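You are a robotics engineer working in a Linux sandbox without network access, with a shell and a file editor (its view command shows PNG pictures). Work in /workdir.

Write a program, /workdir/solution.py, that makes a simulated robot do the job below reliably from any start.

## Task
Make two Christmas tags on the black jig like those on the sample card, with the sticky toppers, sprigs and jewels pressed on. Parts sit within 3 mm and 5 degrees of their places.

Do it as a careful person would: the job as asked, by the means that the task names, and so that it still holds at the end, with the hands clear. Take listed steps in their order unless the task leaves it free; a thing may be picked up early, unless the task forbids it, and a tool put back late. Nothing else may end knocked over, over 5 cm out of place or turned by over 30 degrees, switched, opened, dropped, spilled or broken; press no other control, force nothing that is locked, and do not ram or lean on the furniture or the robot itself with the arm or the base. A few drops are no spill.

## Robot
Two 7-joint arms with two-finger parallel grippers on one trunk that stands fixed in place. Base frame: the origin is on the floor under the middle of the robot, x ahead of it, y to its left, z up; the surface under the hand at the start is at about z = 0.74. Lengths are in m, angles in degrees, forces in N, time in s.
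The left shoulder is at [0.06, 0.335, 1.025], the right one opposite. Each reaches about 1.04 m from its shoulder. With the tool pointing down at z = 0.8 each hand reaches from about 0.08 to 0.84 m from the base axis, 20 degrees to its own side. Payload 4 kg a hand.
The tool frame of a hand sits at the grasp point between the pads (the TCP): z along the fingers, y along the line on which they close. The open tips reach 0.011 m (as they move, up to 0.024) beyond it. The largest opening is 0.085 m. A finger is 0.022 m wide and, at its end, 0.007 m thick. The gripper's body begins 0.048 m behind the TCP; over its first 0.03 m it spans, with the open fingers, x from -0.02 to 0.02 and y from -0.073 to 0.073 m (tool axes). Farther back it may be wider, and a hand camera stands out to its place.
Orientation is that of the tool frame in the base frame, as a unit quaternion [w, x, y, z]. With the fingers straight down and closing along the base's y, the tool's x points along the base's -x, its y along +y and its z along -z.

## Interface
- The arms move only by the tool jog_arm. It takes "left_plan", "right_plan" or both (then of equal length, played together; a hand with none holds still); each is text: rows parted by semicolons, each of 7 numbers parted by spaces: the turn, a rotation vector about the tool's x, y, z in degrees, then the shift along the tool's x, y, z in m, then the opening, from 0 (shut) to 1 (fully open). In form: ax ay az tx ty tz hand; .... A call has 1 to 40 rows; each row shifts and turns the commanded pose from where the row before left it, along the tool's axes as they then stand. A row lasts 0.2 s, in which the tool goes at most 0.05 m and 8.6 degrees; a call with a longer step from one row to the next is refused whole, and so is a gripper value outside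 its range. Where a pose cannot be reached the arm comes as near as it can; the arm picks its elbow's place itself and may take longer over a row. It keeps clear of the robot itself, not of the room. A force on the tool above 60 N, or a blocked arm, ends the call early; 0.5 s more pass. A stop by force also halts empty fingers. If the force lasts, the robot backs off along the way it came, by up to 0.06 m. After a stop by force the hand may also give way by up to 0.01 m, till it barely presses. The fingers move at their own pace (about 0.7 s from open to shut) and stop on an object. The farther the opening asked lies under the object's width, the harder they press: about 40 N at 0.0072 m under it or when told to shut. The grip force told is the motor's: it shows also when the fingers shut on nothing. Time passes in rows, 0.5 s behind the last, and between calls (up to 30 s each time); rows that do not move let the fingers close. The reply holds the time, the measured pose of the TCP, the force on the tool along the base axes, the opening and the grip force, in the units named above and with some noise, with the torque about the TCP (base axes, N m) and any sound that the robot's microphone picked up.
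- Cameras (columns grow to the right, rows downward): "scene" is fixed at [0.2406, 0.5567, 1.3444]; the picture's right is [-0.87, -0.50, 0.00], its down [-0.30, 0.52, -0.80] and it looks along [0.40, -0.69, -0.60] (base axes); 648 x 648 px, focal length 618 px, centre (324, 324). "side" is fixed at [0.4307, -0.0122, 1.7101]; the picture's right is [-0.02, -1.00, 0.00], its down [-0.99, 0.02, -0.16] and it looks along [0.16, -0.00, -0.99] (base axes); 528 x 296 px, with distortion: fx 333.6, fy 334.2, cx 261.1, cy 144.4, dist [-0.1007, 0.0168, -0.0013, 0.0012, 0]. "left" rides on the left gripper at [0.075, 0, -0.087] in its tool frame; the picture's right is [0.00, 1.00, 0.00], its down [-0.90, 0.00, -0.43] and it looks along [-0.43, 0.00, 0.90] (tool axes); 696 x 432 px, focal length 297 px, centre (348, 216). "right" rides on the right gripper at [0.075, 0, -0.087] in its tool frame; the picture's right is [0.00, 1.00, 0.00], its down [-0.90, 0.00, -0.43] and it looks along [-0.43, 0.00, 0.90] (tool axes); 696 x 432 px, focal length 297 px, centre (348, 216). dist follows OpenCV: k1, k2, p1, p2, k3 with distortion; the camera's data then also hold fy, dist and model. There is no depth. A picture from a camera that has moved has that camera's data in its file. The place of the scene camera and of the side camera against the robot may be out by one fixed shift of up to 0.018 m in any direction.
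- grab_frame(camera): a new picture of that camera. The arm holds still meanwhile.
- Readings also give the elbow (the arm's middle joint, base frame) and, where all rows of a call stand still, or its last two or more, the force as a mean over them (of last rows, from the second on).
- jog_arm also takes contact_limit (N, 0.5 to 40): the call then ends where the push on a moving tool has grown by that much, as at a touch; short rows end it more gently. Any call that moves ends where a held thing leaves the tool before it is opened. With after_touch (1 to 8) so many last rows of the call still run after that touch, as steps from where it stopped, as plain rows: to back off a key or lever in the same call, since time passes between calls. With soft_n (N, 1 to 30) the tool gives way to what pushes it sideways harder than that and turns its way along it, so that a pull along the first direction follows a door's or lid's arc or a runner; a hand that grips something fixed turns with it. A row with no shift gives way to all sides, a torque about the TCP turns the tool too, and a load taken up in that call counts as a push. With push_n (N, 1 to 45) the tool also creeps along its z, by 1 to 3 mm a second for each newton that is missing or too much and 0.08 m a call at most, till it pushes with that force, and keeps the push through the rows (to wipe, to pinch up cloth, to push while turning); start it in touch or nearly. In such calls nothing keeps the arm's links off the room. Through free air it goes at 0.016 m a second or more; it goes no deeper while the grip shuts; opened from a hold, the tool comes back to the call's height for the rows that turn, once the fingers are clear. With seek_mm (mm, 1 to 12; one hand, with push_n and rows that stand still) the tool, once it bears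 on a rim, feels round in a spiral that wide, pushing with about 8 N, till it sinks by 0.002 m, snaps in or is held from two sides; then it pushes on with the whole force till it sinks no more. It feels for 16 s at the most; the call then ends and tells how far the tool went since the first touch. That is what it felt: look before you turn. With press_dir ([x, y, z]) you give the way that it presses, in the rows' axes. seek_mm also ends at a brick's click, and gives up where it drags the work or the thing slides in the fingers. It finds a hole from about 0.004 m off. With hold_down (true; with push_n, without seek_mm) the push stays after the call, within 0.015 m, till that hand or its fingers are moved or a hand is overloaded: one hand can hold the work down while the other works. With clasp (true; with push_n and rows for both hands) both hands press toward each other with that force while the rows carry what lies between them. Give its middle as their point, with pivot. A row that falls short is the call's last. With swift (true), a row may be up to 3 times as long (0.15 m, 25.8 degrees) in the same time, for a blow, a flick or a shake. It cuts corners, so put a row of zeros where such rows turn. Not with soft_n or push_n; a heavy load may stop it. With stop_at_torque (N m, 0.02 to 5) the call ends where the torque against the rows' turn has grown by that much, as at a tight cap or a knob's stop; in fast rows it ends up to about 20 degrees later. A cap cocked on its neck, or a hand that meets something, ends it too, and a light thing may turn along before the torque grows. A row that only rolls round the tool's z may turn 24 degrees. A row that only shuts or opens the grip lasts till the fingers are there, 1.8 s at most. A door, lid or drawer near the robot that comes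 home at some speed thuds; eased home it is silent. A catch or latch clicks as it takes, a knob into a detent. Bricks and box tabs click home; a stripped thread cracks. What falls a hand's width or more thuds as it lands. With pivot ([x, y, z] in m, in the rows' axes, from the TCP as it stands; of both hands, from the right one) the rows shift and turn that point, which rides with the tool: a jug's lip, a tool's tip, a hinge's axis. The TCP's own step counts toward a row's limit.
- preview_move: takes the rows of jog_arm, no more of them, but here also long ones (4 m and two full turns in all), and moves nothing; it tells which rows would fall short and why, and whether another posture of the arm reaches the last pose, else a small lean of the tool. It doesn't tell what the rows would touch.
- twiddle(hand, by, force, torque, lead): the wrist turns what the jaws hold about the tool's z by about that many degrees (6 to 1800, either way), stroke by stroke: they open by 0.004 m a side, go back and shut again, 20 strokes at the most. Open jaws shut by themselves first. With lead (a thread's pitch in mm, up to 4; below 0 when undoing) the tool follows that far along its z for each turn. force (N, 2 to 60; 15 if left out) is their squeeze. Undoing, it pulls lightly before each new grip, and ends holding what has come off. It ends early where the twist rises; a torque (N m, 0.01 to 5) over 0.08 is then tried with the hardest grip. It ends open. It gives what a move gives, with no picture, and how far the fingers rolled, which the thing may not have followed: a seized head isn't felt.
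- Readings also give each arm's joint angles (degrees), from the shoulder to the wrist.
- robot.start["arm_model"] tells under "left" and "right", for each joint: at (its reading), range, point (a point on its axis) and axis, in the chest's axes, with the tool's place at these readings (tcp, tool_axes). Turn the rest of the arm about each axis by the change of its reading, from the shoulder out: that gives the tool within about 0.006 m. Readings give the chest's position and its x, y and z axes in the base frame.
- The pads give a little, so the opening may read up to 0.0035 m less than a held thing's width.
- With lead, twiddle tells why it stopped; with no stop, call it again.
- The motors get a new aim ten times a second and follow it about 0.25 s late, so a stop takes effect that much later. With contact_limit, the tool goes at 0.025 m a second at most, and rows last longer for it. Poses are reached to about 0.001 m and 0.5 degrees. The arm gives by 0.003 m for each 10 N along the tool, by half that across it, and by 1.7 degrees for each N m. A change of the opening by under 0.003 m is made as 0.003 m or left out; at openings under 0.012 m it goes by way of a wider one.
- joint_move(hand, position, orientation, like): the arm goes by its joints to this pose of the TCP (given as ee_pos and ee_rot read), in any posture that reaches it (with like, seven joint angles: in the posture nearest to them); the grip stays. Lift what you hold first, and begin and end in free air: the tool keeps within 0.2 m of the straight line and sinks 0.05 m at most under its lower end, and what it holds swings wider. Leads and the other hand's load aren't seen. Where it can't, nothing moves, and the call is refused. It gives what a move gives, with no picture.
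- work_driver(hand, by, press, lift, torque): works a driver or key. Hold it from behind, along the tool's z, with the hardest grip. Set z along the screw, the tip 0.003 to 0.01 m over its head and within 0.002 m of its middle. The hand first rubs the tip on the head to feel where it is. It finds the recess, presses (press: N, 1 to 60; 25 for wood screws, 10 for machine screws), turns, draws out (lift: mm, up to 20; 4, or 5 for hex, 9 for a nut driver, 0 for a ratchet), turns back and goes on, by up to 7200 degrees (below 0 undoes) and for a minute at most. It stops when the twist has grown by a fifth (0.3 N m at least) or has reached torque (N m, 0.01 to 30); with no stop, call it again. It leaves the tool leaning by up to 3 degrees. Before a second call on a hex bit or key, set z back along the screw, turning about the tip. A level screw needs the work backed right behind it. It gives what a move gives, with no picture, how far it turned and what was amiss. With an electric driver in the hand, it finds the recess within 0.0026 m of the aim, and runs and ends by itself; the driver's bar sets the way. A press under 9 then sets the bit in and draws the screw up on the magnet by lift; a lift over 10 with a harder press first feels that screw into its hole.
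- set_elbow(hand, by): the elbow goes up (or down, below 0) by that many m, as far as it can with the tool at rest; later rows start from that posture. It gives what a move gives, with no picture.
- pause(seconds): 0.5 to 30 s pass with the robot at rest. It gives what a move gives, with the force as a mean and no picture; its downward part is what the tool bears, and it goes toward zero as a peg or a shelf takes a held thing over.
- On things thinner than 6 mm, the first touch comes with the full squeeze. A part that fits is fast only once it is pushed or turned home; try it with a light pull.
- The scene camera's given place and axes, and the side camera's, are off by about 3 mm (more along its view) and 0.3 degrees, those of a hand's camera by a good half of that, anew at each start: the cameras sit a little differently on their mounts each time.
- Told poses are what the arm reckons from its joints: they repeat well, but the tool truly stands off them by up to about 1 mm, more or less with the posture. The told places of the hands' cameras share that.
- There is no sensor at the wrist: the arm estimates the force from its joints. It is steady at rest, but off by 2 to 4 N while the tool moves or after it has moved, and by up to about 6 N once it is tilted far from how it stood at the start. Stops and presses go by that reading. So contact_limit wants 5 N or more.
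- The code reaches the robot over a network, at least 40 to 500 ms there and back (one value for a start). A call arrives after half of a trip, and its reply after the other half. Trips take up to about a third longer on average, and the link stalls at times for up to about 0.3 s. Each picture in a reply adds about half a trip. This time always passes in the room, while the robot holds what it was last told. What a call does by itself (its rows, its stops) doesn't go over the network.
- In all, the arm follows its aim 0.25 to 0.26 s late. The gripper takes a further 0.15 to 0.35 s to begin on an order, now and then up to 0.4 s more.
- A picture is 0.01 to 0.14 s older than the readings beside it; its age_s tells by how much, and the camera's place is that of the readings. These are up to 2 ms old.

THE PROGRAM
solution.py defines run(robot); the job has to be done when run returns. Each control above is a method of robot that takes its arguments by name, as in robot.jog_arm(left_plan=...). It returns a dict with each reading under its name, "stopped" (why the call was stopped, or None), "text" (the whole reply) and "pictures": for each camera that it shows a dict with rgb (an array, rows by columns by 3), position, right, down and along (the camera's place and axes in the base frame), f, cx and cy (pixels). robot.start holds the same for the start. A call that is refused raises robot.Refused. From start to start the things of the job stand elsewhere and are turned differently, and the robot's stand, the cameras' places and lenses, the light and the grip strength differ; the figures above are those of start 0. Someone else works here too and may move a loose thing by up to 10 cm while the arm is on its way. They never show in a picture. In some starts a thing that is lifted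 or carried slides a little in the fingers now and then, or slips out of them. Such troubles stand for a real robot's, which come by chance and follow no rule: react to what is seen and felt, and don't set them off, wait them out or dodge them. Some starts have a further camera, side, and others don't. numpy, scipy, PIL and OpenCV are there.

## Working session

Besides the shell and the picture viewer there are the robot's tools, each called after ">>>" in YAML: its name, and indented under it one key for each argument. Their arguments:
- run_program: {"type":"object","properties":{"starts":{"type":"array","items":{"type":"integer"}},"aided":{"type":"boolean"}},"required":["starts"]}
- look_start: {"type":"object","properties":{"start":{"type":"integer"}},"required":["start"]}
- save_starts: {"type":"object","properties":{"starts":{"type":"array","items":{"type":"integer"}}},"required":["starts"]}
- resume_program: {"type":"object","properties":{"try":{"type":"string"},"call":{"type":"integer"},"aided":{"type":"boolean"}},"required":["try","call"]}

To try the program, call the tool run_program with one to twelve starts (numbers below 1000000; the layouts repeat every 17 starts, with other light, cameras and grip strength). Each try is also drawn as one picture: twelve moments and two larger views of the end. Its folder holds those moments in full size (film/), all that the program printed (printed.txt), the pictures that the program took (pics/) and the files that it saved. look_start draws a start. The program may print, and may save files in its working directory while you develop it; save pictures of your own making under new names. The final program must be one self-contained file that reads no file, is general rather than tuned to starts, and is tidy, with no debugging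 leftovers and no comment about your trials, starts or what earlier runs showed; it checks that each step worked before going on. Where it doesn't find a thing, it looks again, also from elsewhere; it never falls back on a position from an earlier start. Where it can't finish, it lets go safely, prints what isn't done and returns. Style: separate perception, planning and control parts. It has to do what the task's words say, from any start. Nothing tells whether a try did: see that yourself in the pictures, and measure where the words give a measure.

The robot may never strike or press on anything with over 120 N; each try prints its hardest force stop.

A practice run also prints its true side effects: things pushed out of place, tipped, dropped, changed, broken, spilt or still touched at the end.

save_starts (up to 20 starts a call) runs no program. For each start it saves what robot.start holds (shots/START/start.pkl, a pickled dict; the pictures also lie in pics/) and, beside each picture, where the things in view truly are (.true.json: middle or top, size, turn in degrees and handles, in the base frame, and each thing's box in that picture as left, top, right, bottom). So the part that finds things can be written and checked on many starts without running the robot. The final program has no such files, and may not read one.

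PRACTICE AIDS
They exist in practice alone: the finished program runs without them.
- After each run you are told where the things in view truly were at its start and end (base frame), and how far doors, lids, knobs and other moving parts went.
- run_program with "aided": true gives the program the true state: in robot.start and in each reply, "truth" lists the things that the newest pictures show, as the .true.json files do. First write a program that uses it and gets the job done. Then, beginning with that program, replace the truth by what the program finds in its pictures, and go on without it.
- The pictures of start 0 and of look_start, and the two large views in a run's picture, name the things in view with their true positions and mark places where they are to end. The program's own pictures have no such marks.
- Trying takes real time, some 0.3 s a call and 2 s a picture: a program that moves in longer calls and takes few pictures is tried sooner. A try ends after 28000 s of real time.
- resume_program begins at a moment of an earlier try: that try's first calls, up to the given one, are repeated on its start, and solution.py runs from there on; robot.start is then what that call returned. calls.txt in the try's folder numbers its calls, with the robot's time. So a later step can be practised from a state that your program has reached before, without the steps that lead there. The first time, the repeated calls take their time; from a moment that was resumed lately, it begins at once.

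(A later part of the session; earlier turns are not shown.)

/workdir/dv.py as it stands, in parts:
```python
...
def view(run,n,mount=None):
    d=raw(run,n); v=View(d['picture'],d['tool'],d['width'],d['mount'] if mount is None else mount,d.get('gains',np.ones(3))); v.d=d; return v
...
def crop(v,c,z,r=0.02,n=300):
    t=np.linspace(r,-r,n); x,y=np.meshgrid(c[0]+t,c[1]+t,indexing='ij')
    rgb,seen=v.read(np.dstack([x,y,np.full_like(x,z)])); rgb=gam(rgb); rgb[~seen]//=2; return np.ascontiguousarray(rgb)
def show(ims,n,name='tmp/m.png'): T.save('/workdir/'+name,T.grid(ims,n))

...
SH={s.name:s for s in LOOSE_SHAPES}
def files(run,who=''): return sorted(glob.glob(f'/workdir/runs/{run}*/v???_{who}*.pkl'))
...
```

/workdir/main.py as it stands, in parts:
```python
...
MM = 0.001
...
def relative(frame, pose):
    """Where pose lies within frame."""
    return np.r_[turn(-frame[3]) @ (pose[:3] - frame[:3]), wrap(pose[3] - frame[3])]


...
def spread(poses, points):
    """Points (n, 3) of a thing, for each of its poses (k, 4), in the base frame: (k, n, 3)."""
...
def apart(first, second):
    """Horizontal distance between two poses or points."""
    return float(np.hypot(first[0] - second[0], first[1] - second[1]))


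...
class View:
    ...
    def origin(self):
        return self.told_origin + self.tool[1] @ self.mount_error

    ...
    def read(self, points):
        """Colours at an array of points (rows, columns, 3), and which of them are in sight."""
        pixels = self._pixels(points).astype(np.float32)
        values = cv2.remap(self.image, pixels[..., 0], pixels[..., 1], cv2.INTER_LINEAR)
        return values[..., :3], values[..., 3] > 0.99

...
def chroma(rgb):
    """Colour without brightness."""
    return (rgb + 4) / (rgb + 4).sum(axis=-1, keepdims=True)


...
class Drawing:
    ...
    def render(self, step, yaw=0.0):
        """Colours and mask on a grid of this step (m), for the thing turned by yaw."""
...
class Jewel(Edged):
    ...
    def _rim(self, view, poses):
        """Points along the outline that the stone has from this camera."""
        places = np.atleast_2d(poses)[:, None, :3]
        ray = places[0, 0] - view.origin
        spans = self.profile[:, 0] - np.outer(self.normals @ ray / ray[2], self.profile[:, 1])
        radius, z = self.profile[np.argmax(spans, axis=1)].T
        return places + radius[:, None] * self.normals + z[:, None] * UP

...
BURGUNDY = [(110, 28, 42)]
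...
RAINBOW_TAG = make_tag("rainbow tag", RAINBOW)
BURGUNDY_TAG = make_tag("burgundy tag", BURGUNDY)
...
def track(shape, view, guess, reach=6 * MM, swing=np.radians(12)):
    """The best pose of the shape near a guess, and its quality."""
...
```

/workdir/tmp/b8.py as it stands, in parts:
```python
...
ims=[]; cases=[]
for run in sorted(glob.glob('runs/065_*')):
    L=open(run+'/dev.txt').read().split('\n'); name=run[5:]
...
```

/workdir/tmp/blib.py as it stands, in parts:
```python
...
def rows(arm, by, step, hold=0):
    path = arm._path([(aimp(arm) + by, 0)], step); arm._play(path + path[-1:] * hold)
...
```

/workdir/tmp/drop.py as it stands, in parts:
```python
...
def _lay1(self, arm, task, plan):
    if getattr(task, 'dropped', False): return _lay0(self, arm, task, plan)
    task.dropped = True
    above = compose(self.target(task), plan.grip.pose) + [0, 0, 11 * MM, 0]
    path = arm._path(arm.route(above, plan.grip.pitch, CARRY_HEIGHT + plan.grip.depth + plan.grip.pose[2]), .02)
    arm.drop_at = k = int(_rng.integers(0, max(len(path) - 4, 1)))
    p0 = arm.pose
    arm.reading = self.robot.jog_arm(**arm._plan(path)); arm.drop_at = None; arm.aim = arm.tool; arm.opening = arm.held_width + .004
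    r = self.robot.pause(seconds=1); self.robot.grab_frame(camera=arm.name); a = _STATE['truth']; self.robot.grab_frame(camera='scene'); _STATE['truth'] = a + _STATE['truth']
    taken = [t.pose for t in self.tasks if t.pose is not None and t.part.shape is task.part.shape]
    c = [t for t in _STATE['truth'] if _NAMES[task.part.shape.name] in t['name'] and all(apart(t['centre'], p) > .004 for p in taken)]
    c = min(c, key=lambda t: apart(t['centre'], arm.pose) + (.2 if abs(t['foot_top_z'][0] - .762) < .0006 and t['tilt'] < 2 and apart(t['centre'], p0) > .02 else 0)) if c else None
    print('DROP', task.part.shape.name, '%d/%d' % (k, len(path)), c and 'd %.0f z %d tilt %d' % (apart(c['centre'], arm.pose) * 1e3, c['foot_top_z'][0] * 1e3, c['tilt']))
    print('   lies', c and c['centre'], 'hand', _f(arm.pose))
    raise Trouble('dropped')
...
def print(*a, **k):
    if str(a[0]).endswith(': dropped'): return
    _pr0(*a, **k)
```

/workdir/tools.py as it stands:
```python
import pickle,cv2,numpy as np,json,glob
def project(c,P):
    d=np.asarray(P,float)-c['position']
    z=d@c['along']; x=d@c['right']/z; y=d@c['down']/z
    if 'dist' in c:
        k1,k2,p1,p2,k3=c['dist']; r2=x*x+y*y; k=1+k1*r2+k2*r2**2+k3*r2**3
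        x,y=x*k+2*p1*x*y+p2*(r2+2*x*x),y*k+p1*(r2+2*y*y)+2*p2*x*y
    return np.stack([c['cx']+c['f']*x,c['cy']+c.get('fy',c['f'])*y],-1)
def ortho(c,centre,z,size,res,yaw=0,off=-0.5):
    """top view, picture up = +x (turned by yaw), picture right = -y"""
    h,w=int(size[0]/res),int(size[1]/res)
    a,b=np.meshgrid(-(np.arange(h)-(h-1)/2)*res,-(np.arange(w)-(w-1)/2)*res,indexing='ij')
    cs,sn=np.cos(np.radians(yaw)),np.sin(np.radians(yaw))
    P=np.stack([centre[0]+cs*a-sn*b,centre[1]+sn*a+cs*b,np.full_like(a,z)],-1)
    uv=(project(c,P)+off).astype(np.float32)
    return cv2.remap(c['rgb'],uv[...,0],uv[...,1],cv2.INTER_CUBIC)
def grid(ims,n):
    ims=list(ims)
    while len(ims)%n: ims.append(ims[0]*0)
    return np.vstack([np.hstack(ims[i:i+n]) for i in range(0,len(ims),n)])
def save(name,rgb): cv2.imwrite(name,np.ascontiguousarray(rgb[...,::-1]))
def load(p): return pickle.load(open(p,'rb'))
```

View /workdir/tmp/m.png

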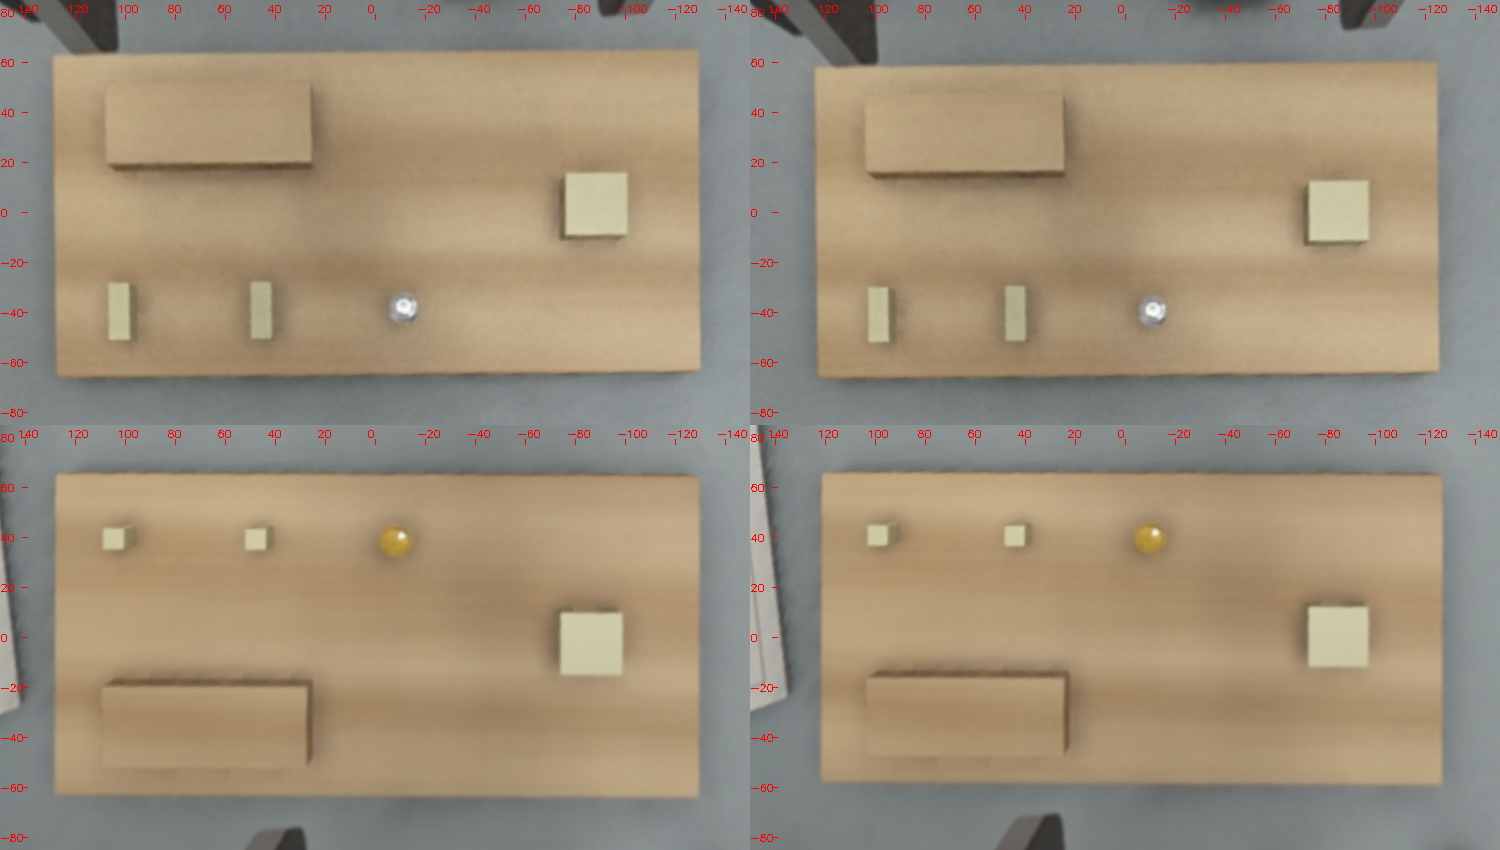

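```bash
cd /workdir && cat > tmp/b10.py <<'E'
from dv import *
import json
R={}
for s in sorted(glob.glob('shots/*')):
    ts={}
    for f in glob.glob(s+'/**/*.true.json',recursive=True):
        j=json.load(open(f)); j=j if isinstance(j,list) else j.get('things',j)
        for t in j:
            if 'centre' in t: ts[(t['name'],tuple(np.round(t['centre'],2)))]=t
    for b in ts.values():
        if 'trimmings board' in b['name']:
            bp=np.r_[b['centre'],np.radians(b['yaw']+90)]
            for t in ts.values():
                r=relative(bp,np.r_[t['centre'],0])
                if t is not b and abs(r[0])<.13 and abs(r[1])<.065 and 'board' not in t['name']: R.setdefault((b['name'][:7],t['name'],round(r[0]*20) if t['name']=='gold jewel' else 0),[]).append(r[:2]*1e3)
for k,a in R.items(): print(k,len(a),np.mean(a,0).round(1),np.std(a,0).round(1))
E
./py tmp/b10.py; for k in "28 berry sprig 3/8" "28 fir sprig 2/9" "29 gold jewel 4/12"; do set -- $k; s=$1; shift; echo "#### $k"; grep -A28 "DROP $*" runs/065_start$s/dev.txt | grep -v "track v" | cut -c1-190 | head -12; done; grep -n "tri \|approach\|grasp" runs/065_start27/dev.txt | sed -n 14,26p | cut -c1-200
```

```text
('burgund', 'thick burgundy tag', 0) 16 [ 64.8 -32.8] [0.5 0.5]
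('burgund', 'gold joy topper', 0) 16 [-85.1   0.1] [0.3 0.6]
('burgund', 'gold jewel', 2) 16 [99.7 40.1] [0.3 0.7]
('burgund', 'gold jewel', 1) 16 [44.8 39.9] [0.4 0.5]
('burgund', 'gold jewel', 0) 16 [-10.2  40. ] [0.5 0.4]
('rainbow', 'thick rainbow tag', 0) 14 [65. 33.] [0.5 0.4]
('rainbow', 'white joy topper', 0) 14 [-85.   0.] [0.2 0.5]
('rainbow', 'fir sprig', 0) 14 [ 99.9 -38.6] [0.4 0.8]
('rainbow', 'berry sprig', 0) 14 [ 45.  -39.6] [0.5 0.5]
('rainbow', 'silver jewel', 0) 14 [-10.  -39.9] [0.5 0.3]
#### 28 berry sprig 3/8
DROP berry sprig 3/8 d 63 z 740 tilt 18
   lies [0.518, 0.075, 0.748] hand (482.7 23.3 801.7 89.9)
== berry sprig on the rainbow tag LAY 1 (483.8 26.0 758.0 0.0) t 592.7 cpu 113 call 277
   inspect False call 285
      tri (524.5 78.9 745.0 -19.6) q ['0.51', '0.42']
   approach v82 (527.2 79.6 740.0 -15.8) -> None TRUE 524 77 z739 yaw -22 tilt 17
   approach v84 (466.0 2.3 762.0 -179.8) -> None TRUE 524 77 z739 yaw -22 tilt 17
      tri (541.6 286.6 753.7 -160.8) q ['0.39', '0.37']
   approach v88 (545.5 282.8 762.0 -159.5) -> None TRUE 524 77 z739 yaw -22 tilt 17
   approach v90 (311.8 304.1 751.0 80.8) -> None TRUE 524 77 z739 yaw -22 tilt 17
      tri (659.7 12.7 743.5 -112.4) q ['0.47', '0.49']
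   approach v93 (660.0 12.1 740.0 -121.0) -> None TRUE 524 77 z739 yaw -22 tilt 17
#### 28 fir sprig 2/9
DROP fir sprig 2/9 d 47 z 740 tilt 32
   lies [0.595, 0.095, 0.751] hand (569.4 55.0 798.2 8.6)
== fir sprig on the rainbow tag LAY 1 (554.4 21.2 758.0 8.1) t 1179.5 cpu 584 call 395
   inspect False call 403
   approach v123 (593.7 95.0 751.0 -11.9) -> None TRUE 595 95 z740 yaw 7 tilt 32
   approach v129 (403.2 153.3 762.0 65.7) -> None TRUE 595 95 z740 yaw 7 tilt 32
   approach v132 (593.5 81.1 762.0 1.8) -> None TRUE 595 95 z740 yaw 7 tilt 32
fir sprig on the rainbow tag: it was not found within reach
== fir sprig on the rainbow tag LAY 4 (555.2 21.2 758.0 8.1) t 1442.8 cpu 882 call 431
   inspect False call 440
   approach v139 (599.8 97.4 740.0 -13.8) -> None TRUE 595 95 z740 yaw 7 tilt 32
   approach v145 (403.2 154.1 762.0 68.5) -> None TRUE 595 95 z740 yaw 7 tilt 32
#### 29 gold jewel 4/12
DROP gold jewel 4/12 d 32 z 740 tilt 0
   lies [0.608, -0.124, 0.743] hand (594.5 -95.1 801.5 -19.8)
== gold jewel on the burgundy tag LAY 1 (556.8 -53.5 758.0 0.0) t 1091.9 cpu 225 call 648
   inspect False call 656
      tri (609.4 -123.8 741.4 -6.1) q ['0.42', '0.39']
   approach v182 (610.2 -124.3 740.0 -6.1) -> None TRUE 608 -124 z740 yaw -7 tilt 0
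   approach v184 (542.3 -148.5 740.0 -6.1) -> None TRUE 543 -146 z736 yaw -32 tilt 128
   approach v185 (543.9 -145.6 740.0 -6.1) -> None TRUE 543 -146 z736 yaw -32 tilt 128
   approach v187 (607.8 -124.4 740.0 -6.1) -> None TRUE 608 -124 z740 yaw -7 tilt 0
   approach v191 (479.4 -64.2 740.0 -6.1) -> None TRUE 485 -62 z758 yaw 1 tilt 0
   approach v195 (582.3 310.0 740.0 -6.1) -> None TRUE 485 -62 z758 yaw 1 tilt 0
gold jewel on the burgundy tag: it was not found within reach
79:      tri (628.7 -45.6 748.2 13.5) q ['0.52', '0.20']
80:   approach v57 (627.8 -48.8 751.0 16.3) -> None TRUE 627 -48 z738 yaw 16 tilt 15
81:      tri (741.8 32.1 740.6 -0.0) q ['1.00', '0.99']
82:   approach v64 (735.6 31.6 762.0 -0.3) -> None TRUE 627 -48 z738 yaw 16 tilt 15
83:      tri (560.1 448.3 753.8 -90.1) q ['0.61', '0.63']
84:   approach v69 (557.8 452.7 751.0 -90.2) -> (560.1 448.3 753.8 -90.1) grip (0.0 0.0 19.4 -180.0) pitch 0 spin 0 off 0.0 gap 3.5 TRUE 627 -48 z738 yaw 16 tilt 15
86:   grasp True call 216 want 58.0 got 55.9 force 17.2 at (561.2 448.7 775.9 90.2)
93:      tri (739.6 288.2 762.3 -0.4) q ['0.97', '0.99']
94:   approach v75 (739.9 288.8 762.0 -0.6) -> (739.8 288.1 762.0 -0.4) grip (0.0 0.0 13.4 0.0) pitch 0 spin 0 off 0.0 gap 3.5 TRUE 739 290 z762 yaw 0 tilt 0
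95:   grasp True call 241 want 58.0 got 57.8 force 18.8 at (740.0 288.4 775.7 -0.7)
105:      tri (726.4 274.4 762.2 -0.1) q ['1.00', '1.00']
106:   approach v82 (726.2 274.4 762.0 0.0) -> (726.5 274.3 762.0 -0.1) grip (12.0 0.0 13.4 0.0) pitch 0 spin 0 off 0.0 gap 3.5 TRUE 726 276 z762 yaw 0 tilt 0
107:   grasp True call 268 want 58.0 got 57.8 force 18.6 at (738.4 274.9 775.2 0.2)
```

```bash
cd /workdir && cat > tmp/b11.py <<'E'
from dv import *
import re
ims=[]; rows=[]
for run in sorted(glob.glob('runs/065_*')):
    seen=set()
    for f in files(run[5:],'approach'):
        d=pickle.load(open(f,'rb'))
        for t in d['truth']:
            if 'jewel' in t['name'] and t['name'] in d['task'] and apart(t['centre'],d['tool'][0])<.065 and abs(t['foot_top_z'][0]-.762)>.001 and abs(t['foot_top_z'][0]-.744)>.0011:
                k=(t['name'],tuple(np.round(np.array(t['centre'][:2])*200)),d['width']>.08)
                if k in seen: continue
                seen.add(k); v=view(None,f); sh=SH[t['name']]; s=sh.back if t['tilt']>150 else sh
                p0=np.r_[t['centre'][:2],t['centre'][2]-.00325,0]; p,q=track(s,v,p0,reach=3*MM)
                if not v.read(p0[None,None,:3])[1].all(): continue
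                im=crop(v,p0,p0[2]+.004,.014,150)
                for x,y,z in s._rim(v,p)[0][::4]:
                    r=np.array([x,y,z])-v.origin; w=v.origin+r*(p0[2]+.004-v.origin[2])/r[2]; cv2.circle(im,(int(75-(w[1]-p0[1])/.014*75),int(75-(w[0]-p0[0])/.014*75)),0,(255,0,0))
                cv2.putText(im,'%s q%.2f z%d t%d'%(run[-2:],q,t['foot_top_z'][0]*1e3,t['tilt']),(2,12),0,.38,(255,0,0)); ims.append(im); rows.append((f,t))
pickle.dump(rows,open('tmp/fallen_jewels.pkl','wb'))
show(ims,9)
E
./py tmp/b11.py
```

```text
(no output)
```

View /workdir/tmp/m.png

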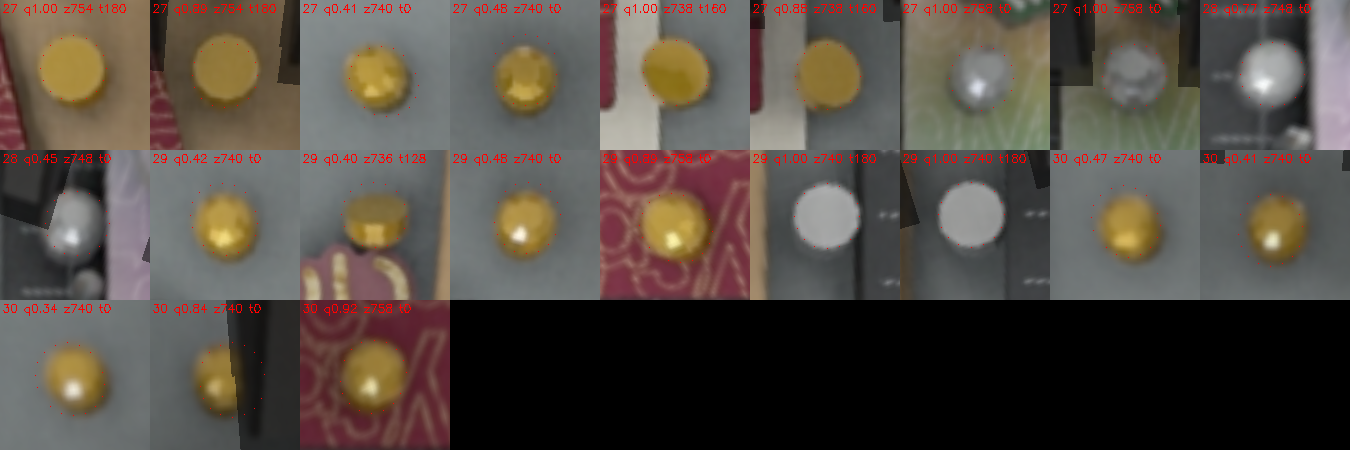

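```bash
cd /workdir && cat > tmp/b12.py <<'E'
from dv import *
import random
random.seed(0)
fs=[f for f in glob.glob('runs/0[3456]*/v???_*.pkl') if any(k in f for k in('sightings','approach','place_views'))]
R={}
for f in random.sample(fs,500):
    d=pickle.load(open(f,'rb'))
    if not d.get('truth') or 'gains' not in d: continue
    v=None
    for t in d['truth']:
        for key,sh in (('thick burgundy',BURGUNDY_TAG),('red album',BURGUNDY_TAG),('thick rainbow',RAINBOW_TAG),('gold album',RAINBOW_TAG),('gold album',BURGUNDY_TAG),('blue album',RAINBOW_TAG)):
            if key in t['name'] and t['tilt']<3 and apart(t['centre'],d['tool'][0])<.2:
                v=v or view(None,f); p=np.r_[t['centre'][:2],t['foot_top_z'][0],np.radians(t['yaw']+(0 if 'album' in key else 90))]
                colours, mask = sh.drawing.render(4 * MM); cells = np.argwhere(mask) - len(mask) // 2
                rgb, seen = v.read(spread(p, np.c_[cells * 4 * MM, np.full(len(cells), sh.height)]))
                if seen.mean()<.6: continue
                e=np.linalg.norm(chroma(rgb)-chroma(colours[mask]),axis=-1)[seen]
                R.setdefault((key,sh.name),[]).append([*[(e<x).mean() for x in(.06,.08,.1,.12,.17)],*chroma(np.median(rgb[seen],0))])
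np.set_printoptions(precision=2,suppress=True,linewidth=150)
for k,a in R.items(): print(k,len(a)); print(np.percentile(a,[0,3,50,97,100],axis=0))
print(chroma(np.array(BURGUNDY[0],float)))
E
./py tmp/b12.py
```

```text
('thick burgundy', 'burgundy tag') 211
[[0.1  0.17 0.24 0.32 0.57 0.48 0.19 0.24]
 [0.13 0.22 0.29 0.38 0.58 0.49 0.2  0.24]
 [0.27 0.36 0.47 0.59 0.9  0.52 0.23 0.25]
 [0.51 0.6  0.69 0.8  0.99 0.55 0.27 0.25]
 [0.59 0.7  0.77 0.86 1.   0.57 0.27 0.26]]
('thick rainbow', 'rainbow tag') 265
[[0.55 0.68 0.73 0.79 0.93 0.32 0.3  0.29]
 [0.56 0.69 0.75 0.81 0.95 0.34 0.31 0.3 ]
 [0.89 0.93 0.94 0.96 0.98 0.35 0.32 0.32]
 [0.99 1.   1.   1.   1.   0.37 0.34 0.34]
 [1.   1.   1.   1.   1.   0.38 0.36 0.35]]
('gold album', 'rainbow tag') 55
[[0.01 0.04 0.07 0.21 0.46 0.47 0.37 0.14]
 [0.01 0.04 0.08 0.25 0.49 0.47 0.37 0.14]
 [0.02 0.06 0.13 0.31 0.54 0.48 0.38 0.15]
 [0.04 0.1  0.18 0.39 0.63 0.48 0.38 0.16]
 [0.04 0.11 0.28 0.43 0.7  0.48 0.38 0.16]]
('gold album', 'burgundy tag') 55
[[0.   0.   0.   0.   0.   0.47 0.37 0.14]
 [0.   0.   0.   0.   0.   0.47 0.37 0.14]
 [0.   0.   0.   0.   0.   0.48 0.38 0.15]
 [0.   0.   0.   0.   0.01 0.48 0.38 0.16]
 [0.   0.   0.   0.   0.01 0.48 0.38 0.16]]
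('red album', 'burgundy tag') 50
[[0.06 0.16 0.36 0.42 0.51 0.46 0.18 0.19]
 [0.07 0.25 0.36 0.44 0.55 0.48 0.18 0.2 ]
 [0.22 0.42 0.47 0.5  0.6  0.51 0.25 0.25]
 [0.35 0.54 0.58 0.61 0.66 0.62 0.26 0.26]
 [0.44 0.58 0.61 0.61 0.67 0.62 0.27 0.26]]
('blue album', 'rainbow tag') 25
[[0.02 0.05 0.06 0.1  0.18 0.17 0.3  0.51]
 [0.02 0.05 0.06 0.1  0.19 0.17 0.3  0.51]
 [0.03 0.09 0.13 0.17 0.24 0.18 0.3  0.52]
 [0.05 0.11 0.15 0.2  0.32 0.19 0.3  0.53]
 [0.05 0.12 0.16 0.2  0.33 0.19 0.3  0.53]]
[0.59 0.17 0.24]
```

```bash
cd /workdir && wc -l src/*.py dev.py && cat src/a_head.py src/b_perception.py
```

```text
  108 src/a_head.py
  133 src/b_perception.py
  569 src/c_models.py
  228 src/d_planning.py
  293 src/e_control.py
  507 src/f_job.py
  131 dev.py
 1969 total
"""Make two Christmas tags on the jig, like those on the sample card.

The hand cameras find the jig, the sample and the loose parts by matching drawings of them.
The places of the trimmings are read off the sample. The tags go on the jig's pins, then the
sprigs, toppers and jewels are set on them and pressed down, as the leaflet shows.

A pose of a flat thing is [x, y, z of its underside, yaw in radians] in the base frame.
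A thing's own x runs toward the tag's hole. Drawings are in mm, all else is in m.
"""
import itertools
from contextlib import suppress
from dataclasses import dataclass, replace

import cv2
import numpy as np
from scipy import ndimage
from scipy.interpolate import CubicSpline
from scipy.spatial import cKDTree
from scipy.spatial.transform import Rotation

MM = 0.001
UP = np.array([0.0, 0.0, 1.0])

# The arms and grippers.
SHOULDER = np.array([0.06, 0.335, 1.025])
WRIST_TO_TCP = 0.3095
WRIST_REACH = 0.721
ELBOW_OUT = [-45, 28, -62, 98, 25, 75, 125]
SQUEEZE = 4.5 * MM
MAX_OPENING = 85 * MM
FINGER_HALF_WIDTH = 11 * MM
FINGER_THICKNESS = 7.5 * MM

# Each hand's heights are shifted so that the table lies at TABLE. The others count from there.
TABLE = 0.74
CARD_TOP = 2 * MM
PAD_TOP = 16 * MM
PEDESTAL_TOP = 22 * MM

# The jig: two pads, each with a pin for the tag's hole and two guide pins (x, y, radius).
PAD_OFFSET = 43 * MM
PAD_PINS = MM * np.array([(45, 0, 2.3), (-47, 32.2, 2.5), (-47, -32.2, 2.5)])

PLACE_TOLERANCE = 3 * MM
TURN_TOLERANCE = np.radians(5)


class Trouble(Exception):
    """A step did not work."""


# --------------------------------------------------------------------------------------
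# Geometry
# --------------------------------------------------------------------------------------

def wrap(angle):
    return (angle + np.pi) % (2 * np.pi) - np.pi


def turn(yaw):
    cos, sin = np.cos(yaw), np.sin(yaw)
    return np.array([[cos, -sin, 0], [sin, cos, 0], [0, 0, 1]])


def compose(frame, local):
    """The pose that lies at local within frame."""
    return np.r_[frame[:3] + turn(frame[3]) @ np.asarray(local[:3], float), wrap(frame[3] + local[3])]


def relative(frame, pose):
    """Where pose lies within frame."""
    return np.r_[turn(-frame[3]) @ (pose[:3] - frame[:3]), wrap(pose[3] - frame[3])]


def inverse(pose):
    return relative(pose, np.zeros(4))


def spread(poses, points):
    """Points (n, 3) of a thing, for each of its poses (k, 4), in the base frame: (k, n, 3)."""
    poses = np.atleast_2d(poses)[:, None, :]
    cos, sin = np.cos(poses[..., 3]), np.sin(poses[..., 3])
    x, y, z = points.T
    return np.stack([poses[..., 0] + cos * x - sin * y, poses[..., 1] + sin * x + cos * y,
                     poses[..., 2] + z], axis=-1)


def apart(first, second):
    """Horizontal distance between two poses or points."""
    return float(np.hypot(first[0] - second[0], first[1] - second[1]))


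def misfit(error):
    """The size of a pose error as a share of what the task allows."""
    return max(np.hypot(error[0], error[1]) / PLACE_TOLERANCE, abs(error[3]) / TURN_TOLERANCE)


def tip_reach(opening):
    """How far the fingertips stand out beyond the TCP."""
    return MM * np.interp(opening / MM, [0, 12, 22, 35, 50, 58, 70, 85],
                          [24.0, 24.2, 23.9, 23.2, 21.0, 19.4, 16.3, 10.7])


def tip_drop(opening, pitch):
    """How far the fingertips' lowest corner lies under the TCP."""
    return tip_reach(opening) * np.cos(pitch) + FINGER_HALF_WIDTH * abs(np.sin(pitch))


# --------------------------------------------------------------------------------------
# Perception: pictures
# --------------------------------------------------------------------------------------

class View:
    """A picture from a hand camera that can be read at points in space."""

    def __init__(self, picture, tool, opening, mount_error, gains):
        """tool is the TCP's place and axes, mount_error the camera's offset from its told place
        in tool axes, and gains undo its colour cast."""
        self.tool = tool
        self.axes = np.array([picture["right"], picture["down"], picture["along"]], float)
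        self.told_origin = np.array(picture["position"], float)
        self.mount_error = mount_error
        self.focal = picture["f"]
        self.centre = np.array([picture["cx"], picture["cy"]]) - 0.5
        rgb = cv2.GaussianBlur((picture["rgb"] * gains).astype(np.float32), (0, 0), 0.6)
        self.image = np.dstack([rgb, self._past_the_gripper(rgb.shape[:2], opening)])

    @property
    def origin(self):
        return self.told_origin + self.tool[1] @ self.mount_error

    def _pixels(self, points):
        local = (points - self.origin) @ self.axes.T
        return local[..., :2] / np.maximum(local[..., 2:], 1e-3) * self.focal + self.centre

    def _past_the_gripper(self, shape, opening):
        """1 where the picture shows the room, 0 where it shows the gripper."""
        gap, tip = opening / 2 - 0.5 * MM, tip_reach(opening)
        blocks = [((-0.02, 0.02), (-0.04, 0.04), (-0.07, -0.055))]
        for side in (-1, 1):
            blocks += [((-0.0115, 0.0115), (side * gap, side * (gap + 0.009)), (tip - 0.04, tip)),
                       ((-0.009, 0.009), (side * gap, side * (gap + 0.015)), (tip - 0.04, tip - 0.006)),
                       ((-0.015, 0.016), (side * (gap + 0.001), side * (gap + 0.018)), (-0.06, tip - 0.036)),
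                       ((-0.02, 0.021), (side * (gap + 0.002), side * (gap + 0.036)), (-0.06, tip - 0.049))]
        mask = np.ones(shape, np.float32)
        for block in blocks:
            corners = np.array(list(itertools.product(*block))) @ self.tool[1].T + self.tool[0]
            cv2.fillConvexPoly(mask, cv2.convexHull(self._pixels(corners).round().astype(np.int32)), 0)
        return mask

    def read(self, points):
        """Colours at an array of points (rows, columns, 3), and which of them are in sight."""
        pixels = self._pixels(points).astype(np.float32)
        values = cv2.remap(self.image, pixels[..., 0], pixels[..., 1], cv2.INTER_LINEAR)
        return values[..., :3], values[..., 3] > 0.99

    def from_above(self, middle, radius, z, step):
        """The level z round middle as a map: its points, colours and which are in sight."""
        ticks = np.arange(-radius, radius, step)
        x, y = np.meshgrid(middle[0] + ticks, middle[1] + ticks, indexing="ij")
        points = np.dstack([x, y, np.full_like(x, z)])
        return (points, *self.read(points))


def chroma(rgb):
    """Colour without brightness."""
    return (rgb + 4) / (rgb + 4).sum(axis=-1, keepdims=True)


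def contrast(first, second):
    """How much two colours differ: 0 for not at all, toward 1 for a strong edge."""
    step = np.linalg.norm(first - second, axis=-1) / ((first + second).mean(axis=-1) / 2 + 40)
    return step / (step + 0.25)


def colour_contrast(first, second):
    """Like contrast, but a change of hue counts for much more than one of brightness."""
    hue = np.linalg.norm(chroma(first) - chroma(second), axis=-1) / 0.04
    brightness = np.log((first.sum(axis=-1) + 30) / (second.sum(axis=-1) + 30)) / 0.35
    step = np.hypot(hue, brightness)
    return step / (step + 1.5)


def weighted_mean(values, weights):
    return (values * weights).sum(axis=1) / np.maximum(weights.sum(axis=1), 1e-6)


class Drawing:
    """A small top view of a thing, in mm about its middle."""
    STEP = 0.125

    def __init__(self, half_size):
        self.half = int(half_size / self.STEP)
        self.rgb = np.zeros((2 * self.half + 1, 2 * self.half + 1, 3), np.uint8)

    @property
    def mask(self):
        return self.rgb.any(axis=2)

    def _cells(self, points):
        return (np.array(points, float)[:, ::-1] / self.STEP + self.half).round().astype(np.int32)

    def polygon(self, colour, corners):
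        cv2.fillPoly(self.rgb, [self._cells(corners)], colour)

    def box(self, colour, x, y, half_x, half_y):
        self.polygon(colour, [(x + a * half_x, y + b * half_y) for a, b in ((1, 1), (1, -1), (-1, -1), (-1, 1))])

    def stroke(self, colour, width, points):
        """A smooth line through points; a single point gives a dot."""
        points = np.array(points, float)
        if len(points) > 2:
            along = np.r_[0, np.cumsum(np.linalg.norm(np.diff(points, axis=0), axis=1) ** 0.5)]
            points = CubicSpline(along, points, bc_type="natural")(np.linspace(0, along[-1], 200))
        cells = self._cells(np.vstack([points, points[-1:]]))
        cv2.polylines(self.rgb, [cells], False, colour, int(width / self.STEP))

    def backing(self, colour, border, rounding=2.0):
        """Lay a sheet under what is drawn, cut out with this border."""
        grown = ndimage.distance_transform_edt(~self.mask) * self.STEP < border + rounding
        sheet = ndimage.distance_transform_edt(ndimage.binary_fill_holes(grown)) * self.STEP > rounding
        self.rgb[sheet & ~self.mask] = colour

    def outline(self):
        """Points along the outer edge, in m."""
        contours, _ = cv2.findContours(self.mask.astype(np.uint8), cv2.RETR_EXTERNAL, cv2.CHAIN_APPROX_NONE)
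        return (max(contours, key=len)[::4, 0, ::-1] - self.half) * self.STEP * MM

    def render(self, step, yaw=0.0):
        """Colours and mask on a grid of this step (m), for the thing turned by yaw."""
        shrink = self.STEP * MM / step
        size = 2 * int(self.half * shrink / 2) * 2 + 1
        layers = np.dstack([self.rgb, self.mask]).astype(np.float32)
        layers = cv2.resize(layers, (2 * size, 2 * size), interpolation=cv2.INTER_AREA)
        scale = shrink * len(self.rgb) / (2 * size)
        matrix = cv2.getRotationMatrix2D((size - 0.5, size - 0.5), np.degrees(yaw), scale)
        matrix[:, 2] += (size - 1) / 2 - (size - 0.5)
        layers = cv2.warpAffine(layers, matrix, (size, size))
        return layers[..., :3] / np.maximum(layers[..., 3:], 1e-3), layers[..., 3] > 0.8
```

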